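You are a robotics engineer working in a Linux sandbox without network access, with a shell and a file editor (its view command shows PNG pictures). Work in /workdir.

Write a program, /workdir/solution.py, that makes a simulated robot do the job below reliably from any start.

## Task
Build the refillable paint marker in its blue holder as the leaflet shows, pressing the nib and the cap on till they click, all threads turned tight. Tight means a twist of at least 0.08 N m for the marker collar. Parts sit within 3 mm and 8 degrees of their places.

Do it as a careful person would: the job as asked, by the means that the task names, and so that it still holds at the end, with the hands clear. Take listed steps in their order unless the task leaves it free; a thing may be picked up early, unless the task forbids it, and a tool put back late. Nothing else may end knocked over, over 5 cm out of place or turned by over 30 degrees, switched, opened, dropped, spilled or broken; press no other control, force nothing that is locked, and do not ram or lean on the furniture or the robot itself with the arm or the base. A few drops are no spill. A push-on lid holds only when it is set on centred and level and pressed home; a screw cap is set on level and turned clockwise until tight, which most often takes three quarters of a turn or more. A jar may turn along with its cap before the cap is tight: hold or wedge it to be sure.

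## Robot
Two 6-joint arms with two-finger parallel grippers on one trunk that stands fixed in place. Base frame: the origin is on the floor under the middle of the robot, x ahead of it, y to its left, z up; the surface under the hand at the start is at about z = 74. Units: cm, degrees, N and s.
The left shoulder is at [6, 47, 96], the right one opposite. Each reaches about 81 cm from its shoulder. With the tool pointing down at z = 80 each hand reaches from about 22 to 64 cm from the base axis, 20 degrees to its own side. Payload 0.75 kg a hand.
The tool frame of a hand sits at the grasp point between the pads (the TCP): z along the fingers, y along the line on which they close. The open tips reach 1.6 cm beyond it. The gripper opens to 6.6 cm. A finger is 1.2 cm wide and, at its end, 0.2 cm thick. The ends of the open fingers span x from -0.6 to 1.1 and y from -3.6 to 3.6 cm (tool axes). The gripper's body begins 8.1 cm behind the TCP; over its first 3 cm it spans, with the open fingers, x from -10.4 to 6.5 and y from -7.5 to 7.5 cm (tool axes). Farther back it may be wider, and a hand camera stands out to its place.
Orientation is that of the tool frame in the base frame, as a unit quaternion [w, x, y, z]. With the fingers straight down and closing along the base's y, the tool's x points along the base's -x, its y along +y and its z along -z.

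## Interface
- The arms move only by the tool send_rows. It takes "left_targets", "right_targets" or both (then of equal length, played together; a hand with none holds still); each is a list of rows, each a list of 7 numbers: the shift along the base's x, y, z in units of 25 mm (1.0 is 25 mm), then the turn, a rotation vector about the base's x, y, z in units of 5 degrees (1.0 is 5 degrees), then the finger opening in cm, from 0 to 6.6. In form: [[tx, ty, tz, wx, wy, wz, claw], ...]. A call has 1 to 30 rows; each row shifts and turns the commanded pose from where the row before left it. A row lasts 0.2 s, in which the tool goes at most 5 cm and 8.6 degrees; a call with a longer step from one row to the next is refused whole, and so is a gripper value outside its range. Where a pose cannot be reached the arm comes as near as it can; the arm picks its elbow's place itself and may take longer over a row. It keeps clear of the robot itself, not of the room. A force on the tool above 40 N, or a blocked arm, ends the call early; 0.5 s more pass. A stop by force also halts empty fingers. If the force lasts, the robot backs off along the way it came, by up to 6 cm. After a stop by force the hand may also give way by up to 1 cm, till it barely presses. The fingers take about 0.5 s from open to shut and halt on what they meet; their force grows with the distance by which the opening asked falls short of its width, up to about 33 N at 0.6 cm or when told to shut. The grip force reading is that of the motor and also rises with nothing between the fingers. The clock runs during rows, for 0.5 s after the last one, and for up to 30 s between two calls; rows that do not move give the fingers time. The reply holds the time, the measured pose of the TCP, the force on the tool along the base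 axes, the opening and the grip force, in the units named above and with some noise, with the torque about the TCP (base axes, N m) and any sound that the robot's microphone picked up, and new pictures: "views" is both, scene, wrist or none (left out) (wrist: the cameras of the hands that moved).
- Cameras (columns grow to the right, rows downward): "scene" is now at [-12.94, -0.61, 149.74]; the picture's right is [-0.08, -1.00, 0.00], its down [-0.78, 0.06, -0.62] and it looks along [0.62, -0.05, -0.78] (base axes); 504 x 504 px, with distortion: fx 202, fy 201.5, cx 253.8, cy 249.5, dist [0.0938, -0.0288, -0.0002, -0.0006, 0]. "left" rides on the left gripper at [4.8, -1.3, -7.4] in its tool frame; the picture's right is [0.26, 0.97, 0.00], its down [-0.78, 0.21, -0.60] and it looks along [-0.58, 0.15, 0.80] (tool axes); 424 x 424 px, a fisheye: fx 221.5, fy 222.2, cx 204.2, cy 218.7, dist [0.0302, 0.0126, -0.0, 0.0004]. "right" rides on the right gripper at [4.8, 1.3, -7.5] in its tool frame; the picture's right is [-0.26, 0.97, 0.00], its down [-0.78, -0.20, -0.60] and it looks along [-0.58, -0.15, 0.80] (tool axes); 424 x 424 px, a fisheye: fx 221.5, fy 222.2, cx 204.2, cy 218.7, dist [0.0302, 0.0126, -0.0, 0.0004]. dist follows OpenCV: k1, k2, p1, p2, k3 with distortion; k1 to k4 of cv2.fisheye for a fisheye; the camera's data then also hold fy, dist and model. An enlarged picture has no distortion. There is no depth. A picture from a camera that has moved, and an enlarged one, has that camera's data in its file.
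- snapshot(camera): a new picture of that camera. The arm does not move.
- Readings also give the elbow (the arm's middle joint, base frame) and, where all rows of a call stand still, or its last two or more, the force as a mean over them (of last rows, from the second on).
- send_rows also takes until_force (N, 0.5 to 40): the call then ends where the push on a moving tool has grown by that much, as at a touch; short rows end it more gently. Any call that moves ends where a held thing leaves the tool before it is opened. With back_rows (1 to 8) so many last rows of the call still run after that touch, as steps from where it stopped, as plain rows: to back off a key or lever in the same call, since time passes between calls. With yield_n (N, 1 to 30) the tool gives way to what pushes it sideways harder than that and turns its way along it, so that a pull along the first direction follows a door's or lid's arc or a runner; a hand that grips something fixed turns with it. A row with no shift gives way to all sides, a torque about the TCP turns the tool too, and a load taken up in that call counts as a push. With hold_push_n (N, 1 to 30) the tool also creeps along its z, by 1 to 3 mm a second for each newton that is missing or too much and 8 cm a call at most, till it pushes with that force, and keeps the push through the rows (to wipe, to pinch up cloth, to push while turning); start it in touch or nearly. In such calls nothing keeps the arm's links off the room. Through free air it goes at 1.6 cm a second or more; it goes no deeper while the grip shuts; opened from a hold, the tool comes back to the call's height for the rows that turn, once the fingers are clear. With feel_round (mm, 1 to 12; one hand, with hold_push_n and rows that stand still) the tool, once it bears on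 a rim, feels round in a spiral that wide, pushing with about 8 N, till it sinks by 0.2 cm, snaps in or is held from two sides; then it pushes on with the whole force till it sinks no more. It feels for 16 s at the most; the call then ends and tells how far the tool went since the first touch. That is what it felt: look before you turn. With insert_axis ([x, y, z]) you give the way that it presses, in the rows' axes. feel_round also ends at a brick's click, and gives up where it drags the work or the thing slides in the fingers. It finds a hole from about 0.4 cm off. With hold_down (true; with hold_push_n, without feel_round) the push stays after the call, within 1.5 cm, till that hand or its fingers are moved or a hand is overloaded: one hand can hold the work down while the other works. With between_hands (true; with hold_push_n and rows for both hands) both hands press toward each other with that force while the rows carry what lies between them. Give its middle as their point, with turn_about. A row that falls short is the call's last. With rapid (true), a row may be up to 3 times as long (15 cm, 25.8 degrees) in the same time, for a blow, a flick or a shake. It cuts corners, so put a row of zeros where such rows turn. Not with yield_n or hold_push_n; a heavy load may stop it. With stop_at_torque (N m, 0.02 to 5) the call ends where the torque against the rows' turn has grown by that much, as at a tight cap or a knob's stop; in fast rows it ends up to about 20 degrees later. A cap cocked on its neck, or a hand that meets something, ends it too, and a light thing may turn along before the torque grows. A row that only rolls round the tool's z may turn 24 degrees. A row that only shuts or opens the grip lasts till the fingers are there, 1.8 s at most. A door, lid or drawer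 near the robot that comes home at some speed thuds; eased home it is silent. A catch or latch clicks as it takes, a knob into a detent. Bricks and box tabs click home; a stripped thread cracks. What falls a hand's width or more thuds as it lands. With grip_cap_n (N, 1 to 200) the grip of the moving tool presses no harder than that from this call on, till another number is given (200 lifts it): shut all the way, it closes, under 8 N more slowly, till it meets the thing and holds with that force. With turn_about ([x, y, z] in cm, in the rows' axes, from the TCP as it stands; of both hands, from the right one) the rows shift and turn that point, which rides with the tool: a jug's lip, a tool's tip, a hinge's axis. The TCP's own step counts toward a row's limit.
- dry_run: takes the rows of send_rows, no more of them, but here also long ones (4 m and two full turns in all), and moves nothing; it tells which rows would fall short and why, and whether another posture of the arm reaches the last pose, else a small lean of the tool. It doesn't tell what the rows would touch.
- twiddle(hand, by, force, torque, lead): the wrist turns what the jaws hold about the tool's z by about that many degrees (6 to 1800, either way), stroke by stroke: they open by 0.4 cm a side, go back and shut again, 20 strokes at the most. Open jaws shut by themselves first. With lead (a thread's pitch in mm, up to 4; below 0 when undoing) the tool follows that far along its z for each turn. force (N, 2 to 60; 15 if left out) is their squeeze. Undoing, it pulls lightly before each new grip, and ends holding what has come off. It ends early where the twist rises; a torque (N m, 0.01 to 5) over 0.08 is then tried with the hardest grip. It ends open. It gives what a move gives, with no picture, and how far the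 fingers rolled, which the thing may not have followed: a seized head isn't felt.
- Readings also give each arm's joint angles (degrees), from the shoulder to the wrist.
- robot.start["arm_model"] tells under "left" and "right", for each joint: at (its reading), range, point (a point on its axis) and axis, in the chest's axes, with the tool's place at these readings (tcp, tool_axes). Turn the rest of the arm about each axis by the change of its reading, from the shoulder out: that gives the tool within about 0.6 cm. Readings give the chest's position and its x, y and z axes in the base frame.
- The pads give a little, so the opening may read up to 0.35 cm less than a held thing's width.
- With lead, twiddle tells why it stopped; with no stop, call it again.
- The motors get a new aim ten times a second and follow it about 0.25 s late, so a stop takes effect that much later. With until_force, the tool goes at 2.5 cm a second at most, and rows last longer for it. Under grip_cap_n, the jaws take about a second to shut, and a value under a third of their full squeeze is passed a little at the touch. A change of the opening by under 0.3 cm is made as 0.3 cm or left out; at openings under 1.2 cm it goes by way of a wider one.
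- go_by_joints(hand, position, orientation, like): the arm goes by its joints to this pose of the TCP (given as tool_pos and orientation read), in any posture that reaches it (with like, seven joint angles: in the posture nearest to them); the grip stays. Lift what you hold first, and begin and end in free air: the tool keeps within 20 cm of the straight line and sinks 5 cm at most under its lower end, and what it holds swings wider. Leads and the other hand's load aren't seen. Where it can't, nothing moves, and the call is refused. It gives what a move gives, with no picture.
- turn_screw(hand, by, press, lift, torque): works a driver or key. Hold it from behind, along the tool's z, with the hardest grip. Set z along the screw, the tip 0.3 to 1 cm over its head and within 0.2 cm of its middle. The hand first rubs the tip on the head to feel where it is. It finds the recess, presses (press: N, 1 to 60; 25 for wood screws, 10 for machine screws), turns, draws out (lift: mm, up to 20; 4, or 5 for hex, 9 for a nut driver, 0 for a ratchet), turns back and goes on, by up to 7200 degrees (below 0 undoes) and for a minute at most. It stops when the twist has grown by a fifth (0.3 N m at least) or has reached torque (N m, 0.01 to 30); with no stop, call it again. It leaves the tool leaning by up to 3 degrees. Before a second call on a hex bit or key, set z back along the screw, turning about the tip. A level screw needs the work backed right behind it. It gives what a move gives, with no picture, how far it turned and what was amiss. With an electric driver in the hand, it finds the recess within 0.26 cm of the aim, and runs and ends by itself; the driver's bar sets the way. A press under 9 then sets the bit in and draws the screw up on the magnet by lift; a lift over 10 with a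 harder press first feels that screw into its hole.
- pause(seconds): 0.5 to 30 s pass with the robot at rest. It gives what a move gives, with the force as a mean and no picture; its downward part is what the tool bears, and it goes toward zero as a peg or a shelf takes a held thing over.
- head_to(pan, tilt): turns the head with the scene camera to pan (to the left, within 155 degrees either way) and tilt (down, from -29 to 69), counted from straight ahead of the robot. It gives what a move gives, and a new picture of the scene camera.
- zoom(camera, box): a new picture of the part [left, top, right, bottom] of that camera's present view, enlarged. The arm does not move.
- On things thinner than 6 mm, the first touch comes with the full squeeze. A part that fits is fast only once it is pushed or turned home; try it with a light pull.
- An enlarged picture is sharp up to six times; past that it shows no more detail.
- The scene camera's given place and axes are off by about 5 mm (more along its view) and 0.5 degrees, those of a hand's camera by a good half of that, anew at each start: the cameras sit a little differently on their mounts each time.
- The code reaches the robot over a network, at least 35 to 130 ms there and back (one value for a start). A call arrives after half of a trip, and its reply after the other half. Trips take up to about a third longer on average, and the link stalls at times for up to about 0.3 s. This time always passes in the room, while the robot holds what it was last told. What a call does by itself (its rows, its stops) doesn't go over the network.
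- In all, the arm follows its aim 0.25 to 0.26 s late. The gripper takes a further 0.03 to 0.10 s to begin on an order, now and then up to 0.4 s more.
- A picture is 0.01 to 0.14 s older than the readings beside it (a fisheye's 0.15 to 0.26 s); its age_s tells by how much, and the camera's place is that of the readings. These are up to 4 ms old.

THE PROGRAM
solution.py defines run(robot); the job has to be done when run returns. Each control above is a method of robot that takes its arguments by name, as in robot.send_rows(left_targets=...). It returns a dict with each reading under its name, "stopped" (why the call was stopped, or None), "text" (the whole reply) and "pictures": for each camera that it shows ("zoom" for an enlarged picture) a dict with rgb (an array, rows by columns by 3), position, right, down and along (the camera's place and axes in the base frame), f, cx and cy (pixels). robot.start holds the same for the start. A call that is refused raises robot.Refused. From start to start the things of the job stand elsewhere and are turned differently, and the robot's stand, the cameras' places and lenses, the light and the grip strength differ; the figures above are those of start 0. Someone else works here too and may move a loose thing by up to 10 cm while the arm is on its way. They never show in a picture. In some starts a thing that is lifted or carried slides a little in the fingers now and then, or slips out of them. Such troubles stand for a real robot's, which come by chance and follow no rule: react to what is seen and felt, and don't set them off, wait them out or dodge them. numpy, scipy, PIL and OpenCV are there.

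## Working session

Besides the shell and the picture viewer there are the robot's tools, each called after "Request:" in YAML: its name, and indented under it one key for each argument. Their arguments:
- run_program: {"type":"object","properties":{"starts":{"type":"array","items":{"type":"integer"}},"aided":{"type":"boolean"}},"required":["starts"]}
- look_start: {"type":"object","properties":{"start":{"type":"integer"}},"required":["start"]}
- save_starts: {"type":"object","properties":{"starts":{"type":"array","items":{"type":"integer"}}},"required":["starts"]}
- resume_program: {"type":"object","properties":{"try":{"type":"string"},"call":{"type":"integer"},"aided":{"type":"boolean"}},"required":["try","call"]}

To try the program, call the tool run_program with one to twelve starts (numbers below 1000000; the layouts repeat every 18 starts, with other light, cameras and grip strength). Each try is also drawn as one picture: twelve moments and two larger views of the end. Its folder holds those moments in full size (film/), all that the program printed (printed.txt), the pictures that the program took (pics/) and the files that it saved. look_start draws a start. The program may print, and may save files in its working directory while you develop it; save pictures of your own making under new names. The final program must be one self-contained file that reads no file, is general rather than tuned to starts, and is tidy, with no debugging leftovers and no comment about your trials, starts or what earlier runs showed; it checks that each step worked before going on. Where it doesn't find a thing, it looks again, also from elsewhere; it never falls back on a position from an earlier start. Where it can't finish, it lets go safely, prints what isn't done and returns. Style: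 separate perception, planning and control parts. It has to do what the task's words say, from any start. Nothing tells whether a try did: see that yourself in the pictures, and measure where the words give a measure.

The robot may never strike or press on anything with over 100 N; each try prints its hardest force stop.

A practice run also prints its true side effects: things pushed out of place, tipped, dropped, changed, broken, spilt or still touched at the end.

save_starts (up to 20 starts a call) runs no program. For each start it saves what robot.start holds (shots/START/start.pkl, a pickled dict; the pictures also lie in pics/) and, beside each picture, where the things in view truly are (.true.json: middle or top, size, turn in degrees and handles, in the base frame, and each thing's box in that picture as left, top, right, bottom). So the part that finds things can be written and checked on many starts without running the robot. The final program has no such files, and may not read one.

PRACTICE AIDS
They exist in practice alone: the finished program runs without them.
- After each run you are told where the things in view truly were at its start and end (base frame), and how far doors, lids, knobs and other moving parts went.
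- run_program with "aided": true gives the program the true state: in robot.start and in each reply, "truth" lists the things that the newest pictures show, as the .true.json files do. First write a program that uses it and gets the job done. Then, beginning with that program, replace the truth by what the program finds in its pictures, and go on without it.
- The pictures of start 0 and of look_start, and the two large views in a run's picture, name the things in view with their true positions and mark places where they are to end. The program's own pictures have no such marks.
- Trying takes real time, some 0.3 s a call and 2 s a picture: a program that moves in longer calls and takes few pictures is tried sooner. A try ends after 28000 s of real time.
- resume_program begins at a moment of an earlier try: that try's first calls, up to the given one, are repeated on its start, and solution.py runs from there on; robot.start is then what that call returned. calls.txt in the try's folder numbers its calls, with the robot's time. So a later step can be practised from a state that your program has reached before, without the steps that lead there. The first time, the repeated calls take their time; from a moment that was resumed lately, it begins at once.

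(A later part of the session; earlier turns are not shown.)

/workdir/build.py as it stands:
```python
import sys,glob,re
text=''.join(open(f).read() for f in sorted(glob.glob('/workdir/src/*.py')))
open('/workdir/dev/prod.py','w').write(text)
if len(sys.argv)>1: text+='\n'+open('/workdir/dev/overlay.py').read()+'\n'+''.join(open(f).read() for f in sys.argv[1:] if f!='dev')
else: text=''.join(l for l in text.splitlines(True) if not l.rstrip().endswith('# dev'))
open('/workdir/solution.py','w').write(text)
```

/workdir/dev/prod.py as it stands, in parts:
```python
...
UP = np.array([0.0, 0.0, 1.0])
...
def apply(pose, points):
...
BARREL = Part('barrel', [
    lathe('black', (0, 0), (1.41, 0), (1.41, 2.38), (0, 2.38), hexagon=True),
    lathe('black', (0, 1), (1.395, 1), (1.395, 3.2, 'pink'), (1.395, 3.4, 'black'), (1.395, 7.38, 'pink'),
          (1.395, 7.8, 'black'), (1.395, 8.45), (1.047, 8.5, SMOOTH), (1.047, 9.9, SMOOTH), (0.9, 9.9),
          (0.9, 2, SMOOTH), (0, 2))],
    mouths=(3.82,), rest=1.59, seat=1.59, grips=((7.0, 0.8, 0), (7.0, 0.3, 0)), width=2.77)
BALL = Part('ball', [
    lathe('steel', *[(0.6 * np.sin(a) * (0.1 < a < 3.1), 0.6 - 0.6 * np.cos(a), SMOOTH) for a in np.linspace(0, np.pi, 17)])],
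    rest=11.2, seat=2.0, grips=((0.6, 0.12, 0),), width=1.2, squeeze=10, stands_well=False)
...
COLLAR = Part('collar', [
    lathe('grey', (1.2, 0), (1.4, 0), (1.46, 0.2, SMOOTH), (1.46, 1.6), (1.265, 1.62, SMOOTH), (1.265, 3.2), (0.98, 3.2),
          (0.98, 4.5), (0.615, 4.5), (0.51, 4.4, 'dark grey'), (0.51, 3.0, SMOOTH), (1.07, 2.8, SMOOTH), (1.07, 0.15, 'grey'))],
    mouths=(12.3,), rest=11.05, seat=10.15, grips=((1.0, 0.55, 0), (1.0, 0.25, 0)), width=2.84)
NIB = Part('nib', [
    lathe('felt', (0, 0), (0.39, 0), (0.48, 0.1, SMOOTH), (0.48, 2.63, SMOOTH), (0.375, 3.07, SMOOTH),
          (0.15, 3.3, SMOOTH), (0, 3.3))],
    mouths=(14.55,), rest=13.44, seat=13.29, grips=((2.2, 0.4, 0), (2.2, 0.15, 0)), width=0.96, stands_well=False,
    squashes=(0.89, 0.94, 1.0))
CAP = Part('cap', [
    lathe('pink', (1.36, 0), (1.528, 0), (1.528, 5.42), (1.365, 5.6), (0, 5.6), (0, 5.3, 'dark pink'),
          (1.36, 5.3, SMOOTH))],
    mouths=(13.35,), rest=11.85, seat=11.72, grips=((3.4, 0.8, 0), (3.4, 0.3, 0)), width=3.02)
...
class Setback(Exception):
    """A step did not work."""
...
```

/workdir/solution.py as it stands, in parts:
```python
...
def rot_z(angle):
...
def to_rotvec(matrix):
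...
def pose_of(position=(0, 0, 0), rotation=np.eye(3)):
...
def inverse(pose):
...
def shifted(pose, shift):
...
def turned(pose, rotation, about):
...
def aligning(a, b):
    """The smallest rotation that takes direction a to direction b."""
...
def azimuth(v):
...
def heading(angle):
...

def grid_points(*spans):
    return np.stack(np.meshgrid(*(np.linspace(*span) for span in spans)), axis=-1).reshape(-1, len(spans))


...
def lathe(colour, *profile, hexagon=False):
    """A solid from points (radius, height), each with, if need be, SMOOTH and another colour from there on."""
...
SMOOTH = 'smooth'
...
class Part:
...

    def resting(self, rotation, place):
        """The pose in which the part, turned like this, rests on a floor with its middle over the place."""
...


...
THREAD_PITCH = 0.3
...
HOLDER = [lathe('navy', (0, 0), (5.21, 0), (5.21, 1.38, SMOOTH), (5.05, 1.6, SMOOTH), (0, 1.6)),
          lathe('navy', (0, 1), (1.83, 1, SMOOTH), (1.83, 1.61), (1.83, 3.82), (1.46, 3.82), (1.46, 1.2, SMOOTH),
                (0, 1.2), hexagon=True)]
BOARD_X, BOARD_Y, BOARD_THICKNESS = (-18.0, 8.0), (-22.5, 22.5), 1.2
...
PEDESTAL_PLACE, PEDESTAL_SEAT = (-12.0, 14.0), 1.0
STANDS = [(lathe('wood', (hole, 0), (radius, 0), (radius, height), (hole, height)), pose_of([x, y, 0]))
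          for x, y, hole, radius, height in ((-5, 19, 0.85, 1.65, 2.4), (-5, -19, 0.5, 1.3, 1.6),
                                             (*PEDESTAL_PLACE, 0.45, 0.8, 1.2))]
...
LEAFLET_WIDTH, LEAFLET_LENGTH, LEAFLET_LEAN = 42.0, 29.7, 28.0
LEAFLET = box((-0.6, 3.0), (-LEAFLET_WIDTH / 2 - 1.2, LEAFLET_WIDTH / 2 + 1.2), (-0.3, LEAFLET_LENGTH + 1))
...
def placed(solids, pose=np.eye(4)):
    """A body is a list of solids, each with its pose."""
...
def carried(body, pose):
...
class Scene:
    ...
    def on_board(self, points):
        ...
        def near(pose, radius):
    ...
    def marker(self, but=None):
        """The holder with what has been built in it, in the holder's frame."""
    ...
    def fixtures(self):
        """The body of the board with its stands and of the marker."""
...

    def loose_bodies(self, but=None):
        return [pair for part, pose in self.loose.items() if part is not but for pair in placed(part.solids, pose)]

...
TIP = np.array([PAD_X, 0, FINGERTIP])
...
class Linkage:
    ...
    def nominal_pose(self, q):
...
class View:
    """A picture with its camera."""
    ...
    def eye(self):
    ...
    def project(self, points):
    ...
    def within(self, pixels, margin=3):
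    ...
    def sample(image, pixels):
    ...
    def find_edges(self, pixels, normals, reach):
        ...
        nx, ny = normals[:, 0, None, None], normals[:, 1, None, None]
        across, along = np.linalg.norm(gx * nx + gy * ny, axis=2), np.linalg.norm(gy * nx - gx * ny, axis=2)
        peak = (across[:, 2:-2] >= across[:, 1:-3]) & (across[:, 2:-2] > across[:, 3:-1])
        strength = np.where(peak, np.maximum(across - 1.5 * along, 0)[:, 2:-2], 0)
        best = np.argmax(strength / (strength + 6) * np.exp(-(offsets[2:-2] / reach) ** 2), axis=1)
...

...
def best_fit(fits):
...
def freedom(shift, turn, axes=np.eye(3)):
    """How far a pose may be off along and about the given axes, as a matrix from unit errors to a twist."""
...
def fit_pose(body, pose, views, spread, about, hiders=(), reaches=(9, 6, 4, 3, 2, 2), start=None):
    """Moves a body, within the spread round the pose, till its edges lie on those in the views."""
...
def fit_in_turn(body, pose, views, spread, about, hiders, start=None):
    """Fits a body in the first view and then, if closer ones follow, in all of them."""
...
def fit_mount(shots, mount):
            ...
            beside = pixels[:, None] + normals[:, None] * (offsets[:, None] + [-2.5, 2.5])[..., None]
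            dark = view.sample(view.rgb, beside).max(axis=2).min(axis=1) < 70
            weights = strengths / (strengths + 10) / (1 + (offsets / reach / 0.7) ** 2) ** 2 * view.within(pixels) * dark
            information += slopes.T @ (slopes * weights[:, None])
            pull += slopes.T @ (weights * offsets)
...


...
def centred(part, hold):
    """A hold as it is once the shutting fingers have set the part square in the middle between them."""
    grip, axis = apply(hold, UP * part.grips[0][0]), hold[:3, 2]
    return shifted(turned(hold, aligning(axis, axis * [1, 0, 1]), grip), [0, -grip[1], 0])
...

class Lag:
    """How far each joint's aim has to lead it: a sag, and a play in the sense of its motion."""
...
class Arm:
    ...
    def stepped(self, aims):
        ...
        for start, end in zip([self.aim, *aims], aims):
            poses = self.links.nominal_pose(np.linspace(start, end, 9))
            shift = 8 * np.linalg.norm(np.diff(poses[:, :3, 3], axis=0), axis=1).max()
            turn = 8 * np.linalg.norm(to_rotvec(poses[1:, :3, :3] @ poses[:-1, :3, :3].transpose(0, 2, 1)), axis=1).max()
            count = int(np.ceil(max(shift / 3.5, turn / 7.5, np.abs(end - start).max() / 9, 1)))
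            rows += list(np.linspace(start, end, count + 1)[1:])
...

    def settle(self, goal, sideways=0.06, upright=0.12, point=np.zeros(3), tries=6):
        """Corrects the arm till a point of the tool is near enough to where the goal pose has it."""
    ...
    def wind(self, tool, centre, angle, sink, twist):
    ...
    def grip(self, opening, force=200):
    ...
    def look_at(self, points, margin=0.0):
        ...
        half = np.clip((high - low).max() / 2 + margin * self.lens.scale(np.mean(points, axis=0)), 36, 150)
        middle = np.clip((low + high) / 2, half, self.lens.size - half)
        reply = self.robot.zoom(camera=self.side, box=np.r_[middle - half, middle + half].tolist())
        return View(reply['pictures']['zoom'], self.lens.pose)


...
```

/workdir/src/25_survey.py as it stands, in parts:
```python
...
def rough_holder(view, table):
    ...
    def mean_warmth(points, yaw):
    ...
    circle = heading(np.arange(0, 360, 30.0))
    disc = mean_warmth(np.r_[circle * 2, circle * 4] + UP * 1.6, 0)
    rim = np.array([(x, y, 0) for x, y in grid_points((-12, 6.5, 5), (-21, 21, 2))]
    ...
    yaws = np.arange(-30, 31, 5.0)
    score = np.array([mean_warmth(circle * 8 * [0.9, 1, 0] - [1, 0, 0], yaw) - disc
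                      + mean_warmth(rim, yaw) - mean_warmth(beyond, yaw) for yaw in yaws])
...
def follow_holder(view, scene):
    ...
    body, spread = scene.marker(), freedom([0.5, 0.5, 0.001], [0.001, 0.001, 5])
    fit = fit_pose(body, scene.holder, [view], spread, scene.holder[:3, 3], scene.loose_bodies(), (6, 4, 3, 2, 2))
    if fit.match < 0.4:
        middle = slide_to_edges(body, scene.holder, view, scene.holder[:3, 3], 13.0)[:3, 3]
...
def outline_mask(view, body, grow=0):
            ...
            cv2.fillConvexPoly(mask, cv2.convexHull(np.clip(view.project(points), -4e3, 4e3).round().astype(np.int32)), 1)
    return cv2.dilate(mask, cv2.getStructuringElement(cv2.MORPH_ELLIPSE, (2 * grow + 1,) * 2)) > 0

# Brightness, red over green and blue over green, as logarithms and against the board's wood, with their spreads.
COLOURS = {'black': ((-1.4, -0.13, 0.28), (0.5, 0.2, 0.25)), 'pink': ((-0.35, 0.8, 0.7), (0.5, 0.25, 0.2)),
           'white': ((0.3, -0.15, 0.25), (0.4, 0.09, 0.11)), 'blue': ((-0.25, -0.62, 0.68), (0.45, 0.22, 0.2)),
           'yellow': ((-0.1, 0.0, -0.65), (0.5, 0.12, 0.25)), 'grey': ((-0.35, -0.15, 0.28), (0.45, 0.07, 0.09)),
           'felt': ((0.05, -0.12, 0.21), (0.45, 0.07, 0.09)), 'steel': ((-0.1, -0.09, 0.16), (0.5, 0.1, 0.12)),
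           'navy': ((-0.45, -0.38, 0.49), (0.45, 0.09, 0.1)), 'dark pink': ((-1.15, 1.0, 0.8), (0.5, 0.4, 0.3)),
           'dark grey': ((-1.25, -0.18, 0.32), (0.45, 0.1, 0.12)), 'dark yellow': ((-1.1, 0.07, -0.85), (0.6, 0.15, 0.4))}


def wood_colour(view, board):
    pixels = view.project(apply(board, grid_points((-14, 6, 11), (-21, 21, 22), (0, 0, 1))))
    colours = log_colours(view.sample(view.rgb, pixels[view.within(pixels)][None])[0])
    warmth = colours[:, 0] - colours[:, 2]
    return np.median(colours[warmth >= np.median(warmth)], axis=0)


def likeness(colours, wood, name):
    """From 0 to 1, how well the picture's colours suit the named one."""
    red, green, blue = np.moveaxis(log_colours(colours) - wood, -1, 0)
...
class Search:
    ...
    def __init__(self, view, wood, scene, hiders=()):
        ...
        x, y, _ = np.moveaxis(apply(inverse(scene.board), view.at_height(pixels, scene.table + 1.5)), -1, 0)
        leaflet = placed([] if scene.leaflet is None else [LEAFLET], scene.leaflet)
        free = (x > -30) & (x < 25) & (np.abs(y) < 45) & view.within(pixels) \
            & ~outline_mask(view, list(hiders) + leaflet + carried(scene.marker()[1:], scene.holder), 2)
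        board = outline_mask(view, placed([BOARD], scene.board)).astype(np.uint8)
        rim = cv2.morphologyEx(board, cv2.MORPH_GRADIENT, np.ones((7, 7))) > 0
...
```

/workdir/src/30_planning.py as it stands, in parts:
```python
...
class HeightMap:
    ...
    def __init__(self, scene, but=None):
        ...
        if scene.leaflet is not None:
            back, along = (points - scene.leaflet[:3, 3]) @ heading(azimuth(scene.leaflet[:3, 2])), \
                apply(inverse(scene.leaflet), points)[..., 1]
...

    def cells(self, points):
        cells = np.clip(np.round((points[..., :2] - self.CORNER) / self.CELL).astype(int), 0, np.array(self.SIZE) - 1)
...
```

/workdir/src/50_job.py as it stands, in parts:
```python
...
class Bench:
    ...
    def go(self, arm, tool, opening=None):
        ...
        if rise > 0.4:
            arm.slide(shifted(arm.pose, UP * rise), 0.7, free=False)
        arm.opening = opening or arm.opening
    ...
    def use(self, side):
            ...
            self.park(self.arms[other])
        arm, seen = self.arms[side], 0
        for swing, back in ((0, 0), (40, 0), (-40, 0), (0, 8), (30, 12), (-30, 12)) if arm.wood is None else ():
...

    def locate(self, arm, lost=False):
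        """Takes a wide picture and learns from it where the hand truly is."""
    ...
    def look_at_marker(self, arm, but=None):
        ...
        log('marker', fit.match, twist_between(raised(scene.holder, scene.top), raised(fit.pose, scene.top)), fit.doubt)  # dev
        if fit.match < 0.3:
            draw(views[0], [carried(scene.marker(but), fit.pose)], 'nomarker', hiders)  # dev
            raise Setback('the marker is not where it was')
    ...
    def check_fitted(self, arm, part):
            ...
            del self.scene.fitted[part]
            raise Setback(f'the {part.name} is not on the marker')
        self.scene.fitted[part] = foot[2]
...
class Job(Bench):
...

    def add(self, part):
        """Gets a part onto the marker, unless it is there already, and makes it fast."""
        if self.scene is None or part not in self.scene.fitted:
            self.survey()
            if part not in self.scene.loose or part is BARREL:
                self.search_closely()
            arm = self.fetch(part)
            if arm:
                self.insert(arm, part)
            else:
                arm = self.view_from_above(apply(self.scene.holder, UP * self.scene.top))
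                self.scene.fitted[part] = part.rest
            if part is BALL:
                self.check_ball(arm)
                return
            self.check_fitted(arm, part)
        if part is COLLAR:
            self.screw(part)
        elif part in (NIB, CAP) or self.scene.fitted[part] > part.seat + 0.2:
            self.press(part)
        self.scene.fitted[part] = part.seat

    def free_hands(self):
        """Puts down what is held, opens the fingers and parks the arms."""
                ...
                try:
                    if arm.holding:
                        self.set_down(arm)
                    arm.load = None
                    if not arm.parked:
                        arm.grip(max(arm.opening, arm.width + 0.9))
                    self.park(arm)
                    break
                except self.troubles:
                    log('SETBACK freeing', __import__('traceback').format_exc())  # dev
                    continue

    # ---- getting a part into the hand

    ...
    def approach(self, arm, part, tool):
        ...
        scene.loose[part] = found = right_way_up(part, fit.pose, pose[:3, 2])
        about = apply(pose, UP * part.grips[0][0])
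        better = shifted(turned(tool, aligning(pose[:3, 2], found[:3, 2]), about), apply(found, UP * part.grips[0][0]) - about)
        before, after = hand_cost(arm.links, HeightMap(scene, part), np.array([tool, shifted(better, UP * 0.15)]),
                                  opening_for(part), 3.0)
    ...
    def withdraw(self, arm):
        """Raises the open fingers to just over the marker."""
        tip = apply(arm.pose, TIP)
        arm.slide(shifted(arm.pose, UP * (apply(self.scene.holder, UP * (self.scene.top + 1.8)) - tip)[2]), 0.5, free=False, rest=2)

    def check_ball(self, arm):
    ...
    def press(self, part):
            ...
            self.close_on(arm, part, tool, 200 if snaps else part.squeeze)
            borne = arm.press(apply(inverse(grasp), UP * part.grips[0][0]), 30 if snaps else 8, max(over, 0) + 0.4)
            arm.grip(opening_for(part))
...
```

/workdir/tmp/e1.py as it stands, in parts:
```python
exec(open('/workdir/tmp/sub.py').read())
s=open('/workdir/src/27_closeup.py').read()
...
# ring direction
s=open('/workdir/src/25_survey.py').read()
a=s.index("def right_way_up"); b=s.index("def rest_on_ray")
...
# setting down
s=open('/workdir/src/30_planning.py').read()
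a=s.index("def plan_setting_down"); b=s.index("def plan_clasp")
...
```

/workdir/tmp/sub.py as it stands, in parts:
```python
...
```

View /workdir/tmp/m.png

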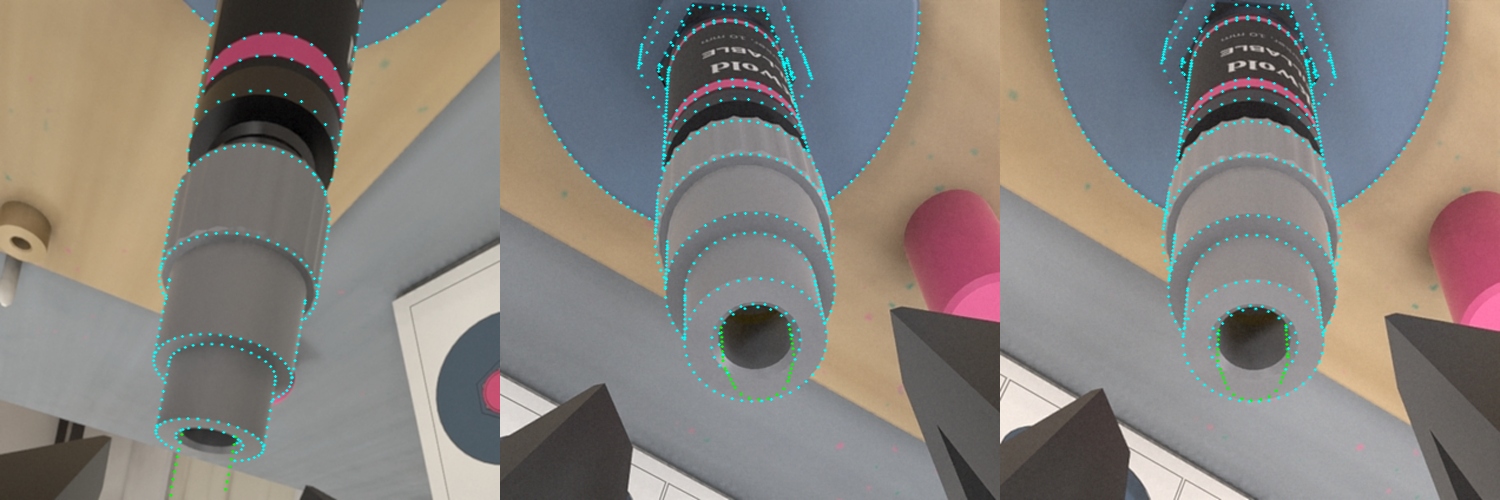

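```bash
cd /workdir && export OMP_NUM_THREADS=1 && cat > tmp/e2.py <<'E'
exec(open('/workdir/tmp/sub.py').read())
s=open('/workdir/src/50_job.py').read()
a=s.index("    def add(self, part):"); b=s.index("    def free_hands")
sub('50', s[a:b], '''    def add(self, part):
        """Gets a part onto the marker and makes it fast. One that is nowhere on the table may be there already."""
        self.survey()
        scene = self.scene
        if part is BARREL or part not in scene.loose:
            self.search_closely()
        arm = self.fetch(part)
        if arm:
            self.insert(arm, part)
        else:
            arm = self.view_from_above(apply(scene.holder, UP * scene.top))
            scene.fitted.setdefault(part, part.rest)
        if part is BALL:
            self.check_ball(arm)
        else:
            self.check_fitted(arm, part)
            if part is COLLAR:
                self.screw(part)
            elif part in (NIB, CAP) or scene.fitted[part] > part.seat + 0.2:
                self.press(part)
        scene.fitted[part] = part.seat

''')
sub('50', """        if fit.match < 0.3:
            del self.scene.fitted[part]""", """        if fit.match < (0.35 if part in (BARREL, COLLAR) else 0.5):
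            del self.scene.fitted[part]""")
sub('50', "raise Setback(f'the {part.name} is not on the marker')", "raise Setback(f'the {part.name} is not found on the marker')")
E
python3 tmp/e2.py; awk 'length>120 && !/# dev$/ {print FILENAME": "FNR": "$0}' src/*.py
```

```text
src/10_models.py: 202:     lathe('steel', *[(0.6 * np.sin(a) * (0.1 < a < 3.1), 0.6 - 0.6 * np.cos(a), SMOOTH) for a in np.linspace(0, np.pi, 17)])],
src/10_models.py: 209:     lathe('yellow', (0.45, 0), (0.757, 0), (0.757, 0.91), (0.45, 0.91), (0.37, 0.83, 'dark yellow'), (0.37, 0.08, 'yellow'))],
src/10_models.py: 213:     lathe('grey', (1.2, 0), (1.4, 0), (1.46, 0.2, SMOOTH), (1.46, 1.6), (1.265, 1.62, SMOOTH), (1.265, 3.2), (0.98, 3.2),
src/10_models.py: 214:           (0.98, 4.5), (0.615, 4.5), (0.51, 4.4, 'dark grey'), (0.51, 3.0, SMOOTH), (1.07, 2.8, SMOOTH), (1.07, 0.15, 'grey'))],
src/10_models.py: 277:         return (self.table + BOARD_THICKNESS * self.on_board(points) + HOLDER[0].high * near(self.holder, HOLDER[0].radius)
src/10_models.py: 291:         return self.fixtures() + self.loose_bodies(but) + placed([] if self.leaflet is None else [LEAFLET], self.leaflet)
src/20_perception.py: 47:         return np.concatenate([flat * (np.sin(t) / off)[..., None], np.cos(t)[..., None]], axis=-1) @ self.pose[:3, :3].T
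src/20_perception.py: 88:         strength = np.maximum(np.linalg.norm(gx * nx + gy * ny, axis=2) - 1.5 * np.linalg.norm(gy * nx - gx * ny, axis=2), 0)
src/20_perception.py: 223:             weights = strengths / (strengths + 10) / (1 + (offsets / reach / 0.7) ** 2) ** 2 * view.within(pixels) * dark
src/25_survey.py: 49:         fit = best_fit([fit] + [fit_pose(body, pose_of(place, rot_z(turn)), [view], spread, place, reaches=(6, 4, 3, 2, 2))
src/25_survey.py: 67:         within, without = (view.sample(light, view.project(places[:, None] + p @ rotation.T)) for p in (inside, outside))
src/25_survey.py: 81:             cv2.fillConvexPoly(mask, cv2.convexHull(np.clip(view.project(points), -4e3, 4e3).round().astype(np.int32)), 1)
src/25_survey.py: 91:            'dark grey': ((-1.25, -0.18, 0.32), (0.45, 0.1, 0.12)), 'dark yellow': ((-1.1, 0.07, -0.85), (0.6, 0.15, 0.4))}
src/25_survey.py: 127:     return float(np.average([likeness(colours[names == name], wood, name).mean() for name in kinds], weights=counts ** 0.5))
src/25_survey.py: 159:     levels = scene.table + np.array([0, BOARD_THICKNESS, BOARD_THICKNESS + PEDESTAL_SEAT, BOARD_THICKNESS + HOLDER[0].high])
src/25_survey.py: 194:         evidence = cv2.GaussianBlur(evidence.astype(np.float32), (0, 0), min(0.6 * radius, 30), borderType=cv2.BORDER_CONSTANT)
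src/25_survey.py: 226:         """Fits a part near a pose. The match tells of its edges, its colours, how much of it shows and how it stands."""
src/27_closeup.py: 79:     return placed(part.solids, pose_of(rotation=np.eye(3) + (1 - share) * (np.outer(across, across) / 4 - np.outer(along, along))))
src/27_closeup.py: 105:         best = best_fit([best] + [fit_in_turn(body, start @ pose_of(rotation=rot_z(turn)), views, freedom(0.15, [1, 1, 5]),
src/27_closeup.py: 120:     """Whether a view straight down the barrel shows the ball: it shines in the bore's wall, which otherwise is black."""
src/30_planning.py: 19:             heights = np.maximum(heights, scene.table + rise * (np.abs(along) < LEAFLET_WIDTH / 2 + 0.5), dtype=np.float32)
src/30_planning.py: 20:         for solid, pose in carried(STANDS, scene.board) + carried(scene.marker(but), scene.holder) + scene.loose_bodies(but):
src/30_planning.py: 23:         self.exact, self.close, self.wide = (cv2.dilate(heights, cv2.getStructuringElement(cv2.MORPH_ELLIPSE, (size, size)))
src/30_planning.py: 79:     """The tool in the frame of the part. It leans from the part's axis toward the direction spin, and cants across it."""
src/30_planning.py: 87:     return np.array([grasp_pose(grip, lean, SPINS, cant) for grip, lean in holds]), np.array([lean for _, lean in holds])
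src/40_control.py: 106:             turn = 8 * np.linalg.norm(to_rotvec(poses[1:, :3, :3] @ poses[:-1, :3, :3].transpose(0, 2, 1)), axis=1).max()
src/40_control.py: 207:             self.reply = self.robot.go_by_joints(hand=self.side, position=pose[:3, 3].tolist(), orientation=[w, x, y, z],
src/50_job.py: 56:             tools = (plan_view(arm.links, HeightMap(self.scene), arm.mount, self.scene.holder[:3, 3] + toward * (back + more), swing)[0]
src/50_job.py: 82:         middles = np.clip(self.lens.project(apply(board, [[0, y, 0] for y in (0, 26, -26)])), half, self.lens.size - half)
src/50_job.py: 83:         return [View(self.robot.zoom(camera='scene', box=np.r_[middle - half, middle + half].tolist())['pictures']['zoom'],
src/50_job.py: 296:         better = shifted(turned(tool, aligning(pose[:3, 2], found[:3, 2]), about), apply(found, UP * part.grips[0][0]) - about)
src/50_job.py: 382:             arm.slide(shifted(arm.pose, UP * (apply(marker, UP * (scene.top + 1.2)) - (arm.pose @ arm.hold)[:3, 3])[2]), 0.4, free=False)
src/50_job.py: 422:         arm.slide(shifted(arm.pose, UP * (apply(self.scene.holder, UP * (self.scene.top + 1.8)) - tip)[2]), 0.5, free=False, rest=2)
src/50_job.py: 475:         """Turns the collar, stroke by stroke, till it is down and has twice withstood more than the twist that is asked.
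src/50_job.py: 491:             met = arm.wind(shifted(tool, -UP * 0.03), centre, sweep, THREAD_PITCH * sweep / 360 * (not down), self.TWIST)
```

```bash
cd /workdir && export OMP_NUM_THREADS=1 && cat > tmp/e3.py <<'E'
exec(open('/workdir/tmp/sub.py').read())
sub('10', """    lathe('steel', *[(0.6 * np.sin(a) * (0.1 < a < 3.1), 0.6 - 0.6 * np.cos(a), SMOOTH) for a in np.linspace(0, np.pi, 17)])],""",
"""    lathe('steel', *[(0.6 * np.sin(a) * (0.1 < a < 3.1), 0.6 - 0.6 * np.cos(a), SMOOTH)
                     for a in np.linspace(0, np.pi, 17)])],""")
sub('10', """(0.45, 0.91), (0.37, 0.83, 'dark yellow'), (0.37, 0.08, 'yellow'))],""", """(0.45, 0.91), (0.37, 0.83, 'dark yellow'),
          (0.37, 0.08, 'yellow'))],""")
sub('10', """(1.265, 3.2), (0.98, 3.2),
          (0.98, 4.5), (0.615, 4.5), (0.51, 4.4, 'dark grey'), (0.51, 3.0, SMOOTH), (1.07, 2.8, SMOOTH), (1.07, 0.15, 'grey'))],""",
"""(1.265, 3.2),
          (0.98, 3.2), (0.98, 4.5), (0.615, 4.5), (0.51, 4.4, 'dark grey'), (0.51, 3.0, SMOOTH), (1.07, 2.8, SMOOTH),
          (1.07, 0.15, 'grey'))],""")
sub('10', """self.on_board(points) + HOLDER[0].high * near(self.holder, HOLDER[0].radius)
""", """self.on_board(points)
                + HOLDER[0].high * near(self.holder, HOLDER[0].radius)
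""")
sub('10', """        return self.fixtures() + self.loose_bodies(but) + placed([] if self.leaflet is None else [LEAFLET], self.leaflet)
""", """        return self.fixtures() + self.loose_bodies(but) + self.leaflet_body()
""")
sub('10', """    def loose_bodies(self""", """    def leaflet_body(self):
        return [] if self.leaflet is None else placed([LEAFLET], self.leaflet)

    def loose_bodies(self""")
sub('25', """        leaflet = placed([] if scene.leaflet is None else [LEAFLET], scene.leaflet)
        free = (x > -30) & (x < 25) & (np.abs(y) < 45) & view.within(pixels) \\
            & ~outline_mask(view, list(hiders) + leaflet + carried(scene.marker()[1:], scene.holder), 2)
""", """        known = list(hiders) + scene.leaflet_body() + carried(scene.marker()[1:], scene.holder)
        free = (x > -30) & (x < 25) & (np.abs(y) < 45) & view.within(pixels) & ~outline_mask(view, known, 2)
""")
sub('20', """        return np.concatenate([flat * (np.sin(t) / off)[..., None], np.cos(t)[..., None]], axis=-1) @ self.pose[:3, :3].T
""", """        local = np.concatenate([flat * (np.sin(t) / off)[..., None], np.cos(t)[..., None]], axis=-1)
        return local @ self.pose[:3, :3].T
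""")
sub('20', """        strength = np.maximum(np.linalg.norm(gx * nx + gy * ny, axis=2) - 1.5 * np.linalg.norm(gy * nx - gx * ny, axis=2), 0)
""", """        across, along = np.linalg.norm(gx * nx + gy * ny, axis=2), np.linalg.norm(gy * nx - gx * ny, axis=2)
        strength = np.maximum(across - 1.5 * along, 0)
""")
sub('20', """            dark = view.sample(view.rgb, beside).max(axis=2).min(axis=1) < 70
            weights = strengths / (strengths + 10) / (1 + (offsets / reach / 0.7) ** 2) ** 2 * view.within(pixels) * dark
""", """            on_finger = (view.sample(view.rgb, beside).max(axis=2).min(axis=1) < 70) & view.within(pixels)
            weights = on_finger * strengths / (strengths + 10) / (1 + (offsets / reach / 0.7) ** 2) ** 2
""")
sub('25', """    fit = fit_pose(body, scene.holder, [view], spread, scene.holder[:3, 3], scene.loose_bodies(), (6, 4, 3, 2, 2))
""", """    reaches = (6, 4, 3, 2, 2)
    fit = fit_pose(body, scene.holder, [view], spread, scene.holder[:3, 3], scene.loose_bodies(), reaches)
""")
sub('25', "spread, place, reaches=(6, 4, 3, 2, 2))", "spread, place, (), reaches)")
sub('25', """        within, without = (view.sample(light, view.project(places[:, None] + p @ rotation.T)) for p in (inside, outside))
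""", """        within, without = (view.sample(light, view.project(places[:, None] + points @ rotation.T))
                           for points in (inside, outside))
""")
sub('25', """            cv2.fillConvexPoly(mask, cv2.convexHull(np.clip(view.project(points), -4e3, 4e3).round().astype(np.int32)), 1)
""", """            pixels = np.clip(view.project(points), -4e3, 4e3).round().astype(np.int32)
            cv2.fillConvexPoly(mask, cv2.convexHull(pixels), 1)
""")
s=open('/workdir/src/25_survey.py').read()
a=s.index("COLOURS = {"); b=s.index("def wood_colour")
sub('25', s[a:b], """COLOURS = {
    'black': ((-1.4, -0.13, 0.28), (0.5, 0.2, 0.25)),
    'white': ((0.3, -0.15, 0.25), (0.4, 0.09, 0.11)),
    'felt': ((0.05, -0.12, 0.21), (0.45, 0.07, 0.09)),
    'steel': ((-0.1, -0.09, 0.16), (0.5, 0.1, 0.12)),
    'blue': ((-0.25, -0.62, 0.68), (0.45, 0.22, 0.2)),
    'navy': ((-0.45, -0.38, 0.49), (0.45, 0.09, 0.1)),
    'pink': ((-0.35, 0.8, 0.7), (0.5, 0.25, 0.2)),
    'dark pink': ((-1.15, 1.0, 0.8), (0.5, 0.4, 0.3)),
    'grey': ((-0.35, -0.15, 0.28), (0.45, 0.07, 0.09)),
    'dark grey': ((-1.25, -0.18, 0.32), (0.45, 0.1, 0.12)),
    'yellow': ((-0.1, 0.0, -0.65), (0.5, 0.12, 0.25)),
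    'dark yellow': ((-1.1, 0.07, -0.85), (0.6, 0.15, 0.4)),
}


""")
sub('25', """    return float(np.average([likeness(colours[names == name], wood, name).mean() for name in kinds], weights=counts ** 0.5))
""", """    likes = [likeness(colours[names == name], wood, name).mean() for name in kinds]
    return float(np.average(likes, weights=counts ** 0.5))
""")
sub('25', """    levels = scene.table + np.array([0, BOARD_THICKNESS, BOARD_THICKNESS + PEDESTAL_SEAT, BOARD_THICKNESS + HOLDER[0].high])
""", """    levels = scene.board[2, 3] + np.array([-BOARD_THICKNESS, 0, PEDESTAL_SEAT, HOLDER[0].high])
""")
sub('25', """min(0.6 * radius, 30), borderType=cv2.BORDER_CONSTANT)""", """min(0.6 * radius, 30),
                                    borderType=cv2.BORDER_CONSTANT)""")
sub('25', "The match tells of its edges, its colours, how much of it shows and how it stands.", "The match tells of its edges and colours, how much shows and how it stands.")
sub('27', """    return placed(part.solids, pose_of(rotation=np.eye(3) + (1 - share) * (np.outer(across, across) / 4 - np.outer(along, along))))
""", """    stretch = (1 - share) * (np.outer(across, across) / 4 - np.outer(along, along))
    return placed(part.solids, pose_of(rotation=np.eye(3) + stretch))
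""")
sub('27', """        best = best_fit([best] + [fit_in_turn(body, start @ pose_of(rotation=rot_z(turn)), views, freedom(0.15, [1, 1, 5]),
                                              apply(start, UP * scene.top), hiders) for turn in (0, -15, 15)])
""", """        spread, top = freedom(0.15, [1, 1, 5]), apply(start, UP * scene.top)
        best = best_fit([best] + [fit_in_turn(body, start @ pose_of(rotation=rot_z(turn)), views, spread, top, hiders)
                                  for turn in (0, -15, 15)])
""")
sub('27', "it shines in the bore's wall, which otherwise is black.", "it shines in the bore's wall, which is black else.")
sub('27', "which is black else.", "otherwise black.")
s=open('/workdir/src/30_planning.py').read()
a=s.index("            back, along = "); b=s.index("    def cells")
sub('30', s[a:b], """            back = (points - scene.leaflet[:3, 3]) @ heading(azimuth(scene.leaflet[:3, 2]))
            behind = np.abs(apply(inverse(scene.leaflet), points)[..., 1]) < LEAFLET_WIDTH / 2 + 0.5
            rise = np.clip((back + 0.5) / np.tan(np.radians(LEAFLET_LEAN)), 0, LEAFLET_LENGTH * scene.leaflet[2, 2])
            heights = np.maximum(heights, scene.table + rise * behind, dtype=np.float32)
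        things = carried(STANDS, scene.board) + carried(scene.marker(but), scene.holder) + scene.loose_bodies(but)
        for solid, pose in things:
            skin = apply(pose, solid.shell)
            np.maximum.at(heights, self.cells(skin), skin[:, 2])
        self.exact, self.close, self.wide = (cv2.dilate(heights, disc(radius)) for radius in (0, 1, 6))

""")
sub('25', "cv2.getStructuringElement(cv2.MORPH_ELLIPSE, (2 * grow + 1,) * 2))", "disc(grow))")
sub('00', "def grid_points(", """def disc(radius):
    return cv2.getStructuringElement(cv2.MORPH_ELLIPSE, (2 * radius + 1,) * 2)


def grid_points(""")
sub('30', "The tool in the frame of the part. It leans from the part's axis toward the direction spin, and cants across it.", "The tool in the part's frame. It leans from the part's axis toward the direction spin, and cants across it.")
sub('30', """    return np.array([grasp_pose(grip, lean, SPINS, cant) for grip, lean in holds]), np.array([lean for _, lean in holds])
""", """    return np.array([grasp_pose(grip, lean, SPINS, cant) for grip, lean in holds]), np.tile(LEANS, len(part.grips))
""")
sub('40', """            poses = self.links.nominal_pose(np.linspace(start, end, 9))
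            shift = 8 * np.linalg.norm(np.diff(poses[:, :3, 3], axis=0), axis=1).max()
            turn = 8 * np.linalg.norm(to_rotvec(poses[1:, :3, :3] @ poses[:-1, :3, :3].transpose(0, 2, 1)), axis=1).max()
""", """            poses = self.links.nominal_pose(np.linspace(start, end, 9))
            turns = to_rotvec(poses[1:, :3, :3] @ poses[:-1, :3, :3].transpose(0, 2, 1))
            shift, turn = (8 * np.linalg.norm(v, axis=1).max() for v in (np.diff(poses[:, :3, 3], axis=0), turns))
""")
sub('40', """            self.reply = self.robot.go_by_joints(hand=self.side, position=pose[:3, 3].tolist(), orientation=[w, x, y, z],
                                                 like=list(self.reply[self.side + '_joint angles']))
""", """            self.reply = self.robot.go_by_joints(
                hand=self.side, position=pose[:3, 3].tolist(), orientation=[w, x, y, z],
                like=list(self.reply[self.side + '_joint angles']))
""")
sub('40', """    def settle(self""", """    def rise(self, height, pace, **options):
        \"\"\"Goes straight up, perhaps out of a touch.\"\"\"
        self.slide(shifted(self.pose, UP * height), pace, free=False, **options)

    def settle(self""")
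sub('50', "arm.slide(shifted(arm.pose, UP * rise), 0.7, free=False)", "arm.rise(rise, 0.7)")
sub('50', "arm.slide(shifted(arm.pose, UP * (apply(marker, UP * (scene.top + 1.2)) - (arm.pose @ arm.hold)[:3, 3])[2]), 0.4, free=False)",
 "arm.rise(marker[2, 3] + scene.top + 1.2 - (arm.pose @ arm.hold)[2, 3], 0.4)")
sub('50', """        tip = apply(arm.pose, TIP)
        arm.slide(shifted(arm.pose, UP * (apply(self.scene.holder, UP * (self.scene.top + 1.8)) - tip)[2]), 0.5, free=False, rest=2)
""", """        arm.rise(self.scene.holder[2, 3] + self.scene.top + 1.8 - apply(arm.pose, TIP)[2], 0.5, rest=2)
""")
s=open('/workdir/src/50_job.py').read()
a=s.index("        arm, seen = self.arms[side], 0"); b=s.index("    def locate(self")
sub('50', s[a:b], """        arm = self.arms[side]
        if arm.wood is None:
            self.calibrate(arm)
        return arm

    def calibrate(self, arm):
        \"\"\"Looks at the board from three places, to learn how the arm's readings err and how its camera sees colours.\"\"\"
        heights, holder, seen = HeightMap(self.scene), self.scene.holder[:3, 3], 0
        toward = heading(azimuth(arm.links.shoulder - holder))
        for swing, back in ((0, 0), (40, 0), (-40, 0), (0, 8), (30, 12), (-30, 12)):
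            tools = (plan_view(arm.links, heights, arm.mount, holder + toward * (back + more), swing)[0]
                     for more in (0, 6, 12, 18))
            self.go(arm, next((tool for tool in tools if tool is not None), arm.pose), WIDE_OPEN)
            view, located = self.locate(arm, lost=seen == 0)
            seen += located
            if seen == 3:
                arm.wood = wood_colour(view, self.scene.board)
                return
        raise Setback(f'the {arm.side} camera does not find the board')

""")
sub('50', """        middles = np.clip(self.lens.project(apply(board, [[0, y, 0] for y in (0, 26, -26)])), half, self.lens.size - half)
        return [View(self.robot.zoom(camera='scene', box=np.r_[middle - half, middle + half].tolist())['pictures']['zoom'],
                     self.lens.pose) for middle in middles]
""", """        middles = self.lens.project(apply(board, [[0, y, 0] for y in (0, 26, -26)]))
        return [enlarged(self.robot, 'scene', self.lens, middle, half) for middle in middles]
""")
sub('40', """        middle = np.clip((low + high) / 2, half, self.lens.size - half)
        reply = self.robot.zoom(camera=self.side, box=np.r_[middle - half, middle + half].tolist())
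        return View(reply['pictures']['zoom'], self.lens.pose)
""", """        return enlarged(self.robot, self.side, self.lens, (low + high) / 2, half)
""")
sub('40', """class Lag:""", """def enlarged(robot, camera, lens, middle, half):
    \"\"\"An enlarged picture of a square of a camera's view, as near to a middle as its borders allow.\"\"\"
    middle = np.clip(middle, half, lens.size - half)
    reply = robot.zoom(camera=camera, box=np.r_[middle - half, middle + half].tolist())
    return View(reply['pictures']['zoom'], lens.pose)


class Lag:""")
sub('50', """        about = apply(pose, UP * part.grips[0][0])
        better = shifted(turned(tool, aligning(pose[:3, 2], found[:3, 2]), about), apply(found, UP * part.grips[0][0]) - about)
""", """        planned, seen = part.grip_point(pose), part.grip_point(found)
        better = shifted(turned(tool, aligning(pose[:3, 2], found[:3, 2]), planned), seen - planned)
""")
sub('10', """    def resting(self""", """    def grip_point(self, pose):
        return apply(pose, UP * self.grips[0][0])

    def resting(self""")
sub('27', "apply(hold, UP * part.grips[0][0])", "part.grip_point(hold)")
sub('27', "apply(pose, UP * part.grips[0][0])", "part.grip_point(pose)")
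sub('50', "apply(inverse(grasp), UP * part.grips[0][0])", "part.grip_point(inverse(grasp))")
sub('50', "Turns the collar, stroke by stroke, till it is down and has twice withstood more than the twist that is asked.", "Turns the collar, stroke by stroke, till it is down and has twice withstood more than the twist asked for.")
sub('50', """            met = arm.wind(shifted(tool, -UP * 0.03), centre, sweep, THREAD_PITCH * sweep / 360 * (not down), self.TWIST)
""", """            sink = 0 if down else THREAD_PITCH * sweep / 360
            met = arm.wind(shifted(tool, -UP * 0.03), centre, sweep, sink, self.TWIST)
""")
sub('50', """                try:
                    if arm.holding:
                        self.set_down(arm)
                    arm.load = None
                    if not arm.parked:
                        arm.grip(max(arm.opening, arm.width + 0.9))
                    self.park(arm)
                    break
                except self.troubles:
                    log('SETBACK freeing', __import__('traceback').format_exc())  # dev
                    continue
""", """                if _: log('SETBACK freeing')  # dev
                with suppress(*self.troubles):
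                    if arm.holding:
                        self.set_down(arm)
                    arm.load = None
                    if not arm.parked:
                        arm.grip(max(arm.opening, arm.width + 0.9))
                    self.park(arm)
                    break
""")
E
python3 tmp/e3.py; awk 'length>120 && !/# dev$/ {print FILENAME": "FNR": "$0}' src/*.py; python3 build.py; python3 -m pyflakes solution.py 2>&1 | head; python3 -c "import solution" && wc solution.py; grep -n "log(\|draw(\|dump(\|truth\|# dev\|sys\." solution.py
```

```text
python3.13: No module named pyflakes
  2122  12864 106218 solution.py
754:    return np.log(np.asarray(rgb, np.float32) + 6)
2005:                self.withdraw(arm)
2038:    def withdraw(self, arm):
2085:            self.withdraw(arm)
2099:                self.withdraw(arm)
```

```bash
cd /workdir && export OMP_NUM_THREADS=1 && cat > lint.py <<'E'
import ast,builtins,symtable,re,collections
src=open('/workdir/solution.py').read(); tree=ast.parse(src)
top=symtable.symtable(src,'s','exec'); G={s.get_name() for s in top.get_symbols() if s.is_assigned() or s.is_imported() or s.is_namespace()}
def walk(t):
    for s in t.get_symbols():
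        if s.is_global() and s.is_referenced() and s.get_name() not in G and not hasattr(builtins,s.get_name()): print('undefined',s.get_name(),t.get_name())
        if t.get_type()=='function' and s.is_local() and not s.is_referenced() and s.get_name() not in('_','self','.0') and not any(s.get_name() in [x.get_name() for x in c.get_symbols()] for c in t.get_children()): print('unused local',s.get_name(),t.get_name())
    for c in t.get_children(): walk(c)
walk(top)
words=collections.Counter(re.findall(r'\w+',src))
for n in ast.walk(tree):
    if isinstance(n,(ast.FunctionDef,ast.ClassDef)) and words[n.name]<2: print('unused def',n.name)
    if isinstance(n,ast.Attribute) and words[n.attr]<2 and isinstance(n.ctx,ast.Store): print('unused attr',n.attr)
for g in G:
    if words[g]<2: print('unused global',g)
print(max(map(len,src.splitlines())))
E
python3 lint.py; cat tmp/f.py | head -30; cat dev/resume.py
```

```text
unused local angle edges
unused local seen seams
unused local ys box
unused local zs box
unused local pose placed
unused local pose carried
unused local but marker
unused local but loose_bodies
undefined self top
unused local margin finger
unused local smooth __init__
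unused local opening finger_hiders
unused local disc rough_holder
unused local beyond rough_holder
unused local place follow_holder
unused local wood colour_match
unused local colours colour_match
unused local pose variants
unused local view rest_on_ray
unused local pixel rest_on_ray
unused local above rest_on_ray
unused local free colour_maps
unused local pixel examine
unused local likes examine
unused local rated sight_loose
unused local side sight_loose
unused local views sight_held
unused local hiders sight_held
unused local grip sight_held
unused local spread sight_held
unused local reach sight_held
unused local spread sight_marker
unused local view sight_fitted
unused local body sight_fitted
unused local cant grasps_of
unused local surcharge plan_leg
unused local pose costs
unused local tools costs
unused local place plan_setting_down
unused local cost plan_clasp
unused local here levers
unused local tool wind
unused local centre wind
unused local sink wind
unused local half tiles
unused def __post_init__
120
exec(open('/workdir/dev/off.py').read())
B={b[0]:b[1:] for b in pickle.load(open('boards.pkl','rb'))}
P=pickle.load(open('poses.pkl','rb'))
LK={'left':Linkage([6,47,95.98]),'right':Linkage([6,-47,95.98])}
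st=pickle.load(open('/workdir/shots/0/start.pkl','rb')); LK={s:Linkage(st['arm_model'][s]['point'][1]+np.array(st['chest position'])) for s in LK}; print(LK['left'].shoulder)
only=[int(a) for a in sys.argv[1:]]
for n,(H,fix,L) in B.items():
    if only and n not in only: continue
    S=Scene(H,H,L); t0=time.time()
    for p in PARTS:
        if (n,p.name) in P: S.loose[p]=P[n,p.name]
    S.loose[BALL]=H@raised(STANDS[-1][1],1.0); line=f'{n:2d}'; fee={'left':0,'right':0}
    for p in PARTS:
        if p not in S.loose: S.fitted[p]=p.seat; continue
        line+=f' | {p.name[:4]}'
        for k in range(4):
            leg=plan_leg(S,LK,p,fee)
            if leg is None: line+=' NONE'; break
            lean=angle_between(-leg.tool[:3,2],S.loose[p][:3,2]); line+=f' {leg.side[0]}{lean:.0f}/{leg.cost:.1f}'
            hold=inverse(leg.tool)@S.loose[p]
            if leg.goal is None:
                if plan_seating(S,LK[leg.side],p,hold) is None: line+='!'
                break
            g=plan_setting_down(S,LK[leg.side],p,hold,leg.goal); line+='>'+('U' if g[2,2]>.7 else 'L'); S.loose[p]=g
        del S.loose[p]; S.fitted[p]=p.seat
        if p in (COLLAR,NIB,CAP):
            c=plan_clasp(S,LK,p,fee,(4,6,9,12) if p is COLLAR else (0,))
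            line+=' [none]' if c is None else f' [{c[0][0]}{angle_between(-c[1][:3,2],UP):.0f} {c[2]:.0f}]'
    print(line,round(time.time()-t0),flush=True)
def run(robot):
    robot=Proxy(robot); job,=load(robot,PKL)
    try: job.build()
    except Setback as setback: print('Not done',setback)
    job.free_hands(); report(job)
```

```bash
cd /workdir && export OMP_NUM_THREADS=1 && python3 - <<'E'
exec(open('/workdir/tmp/sub.py').read())
sub('25', "    disc = mean_warmth(", "    holder = mean_warmth(")
sub('25', "[1, 0, 0], yaw) - disc", "[1, 0, 0], yaw) - holder")
E
cat > dev/drop2.py <<'E'
_insert=Job.insert
def insert(self,arm,part):
    if not hasattr(self,'rng'):
        self.rng=np.random.default_rng(int(abs(self.robot.start['left_tool_pos'][0])*1000+abs(self.robot.start['pictures']['scene']['f'])*1000)+1); self.dropped=set()
    if part in self.dropped: return _insert(self,arm,part)
    self.dropped.add(part); scene=self.scene
    mode=self.rng.choice(['forget','keep','low','low','moved'] if part is not BALL else ['forget','keep','low'])
    log('MODE',part.name,mode)
    if mode=='low':
        arm.rise(4.5,0.7)
        log('DROP',part.name,part.middle(arm.pose@arm.hold))
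        arm.grip(part.width+.6); arm.grip(0,part.squeeze)
        raise Setback('dropped on purpose')
    if mode=='moved':
        scene.holder=shifted(scene.holder,heading(self.rng.uniform(120,240))*self.rng.uniform(1,5))
        return _insert(self,arm,part)
    _insert(self,arm,part)
    if mode=='forget': del scene.fitted[part]
    raise Setback('test '+mode)
Job.insert=insert
E
python3 build.py dev/drop2.py && python3 tmp/f.py 0 6 9 2
```

```text
[ 6.   47.   95.98]
 0 | barr r30/0.9 | ball r20/0.0 | valv l30/0.5 | foam r20/0.1 | coll r10/0.2 [r10 120] | nib r10/0.1 [r10 0] | cap r10/0.1 [r10 0] 4
 2 | barr l50/3.5 | ball r30/0.1 | valv l20/0.3 | foam r20/0.1 | coll r100/8.5>L r40/2.3 [r20 120] | nib r20/0.7 [r20 0] | cap r90/6.4>L r40/2.2 [r20 0] 9
 6 | barr r20/0.1 | ball r20/0.0 | valv r20/0.0 | foam l20/8.6>U r10/0.1 | coll r10/0.1 [r10 120] | nib r10/0.2 [r10 0] | cap l40/1.1 [r10 0] 9
 9 | barr r20/0.2 | ball l10/0.3 | valv l50/3.8 | foam l20/0.0 | coll l30/0.1 [l20 120] | nib l20/0.1 [l20 0] | cap r100/6.5>L r40/2.2 [l20 0] 8
```

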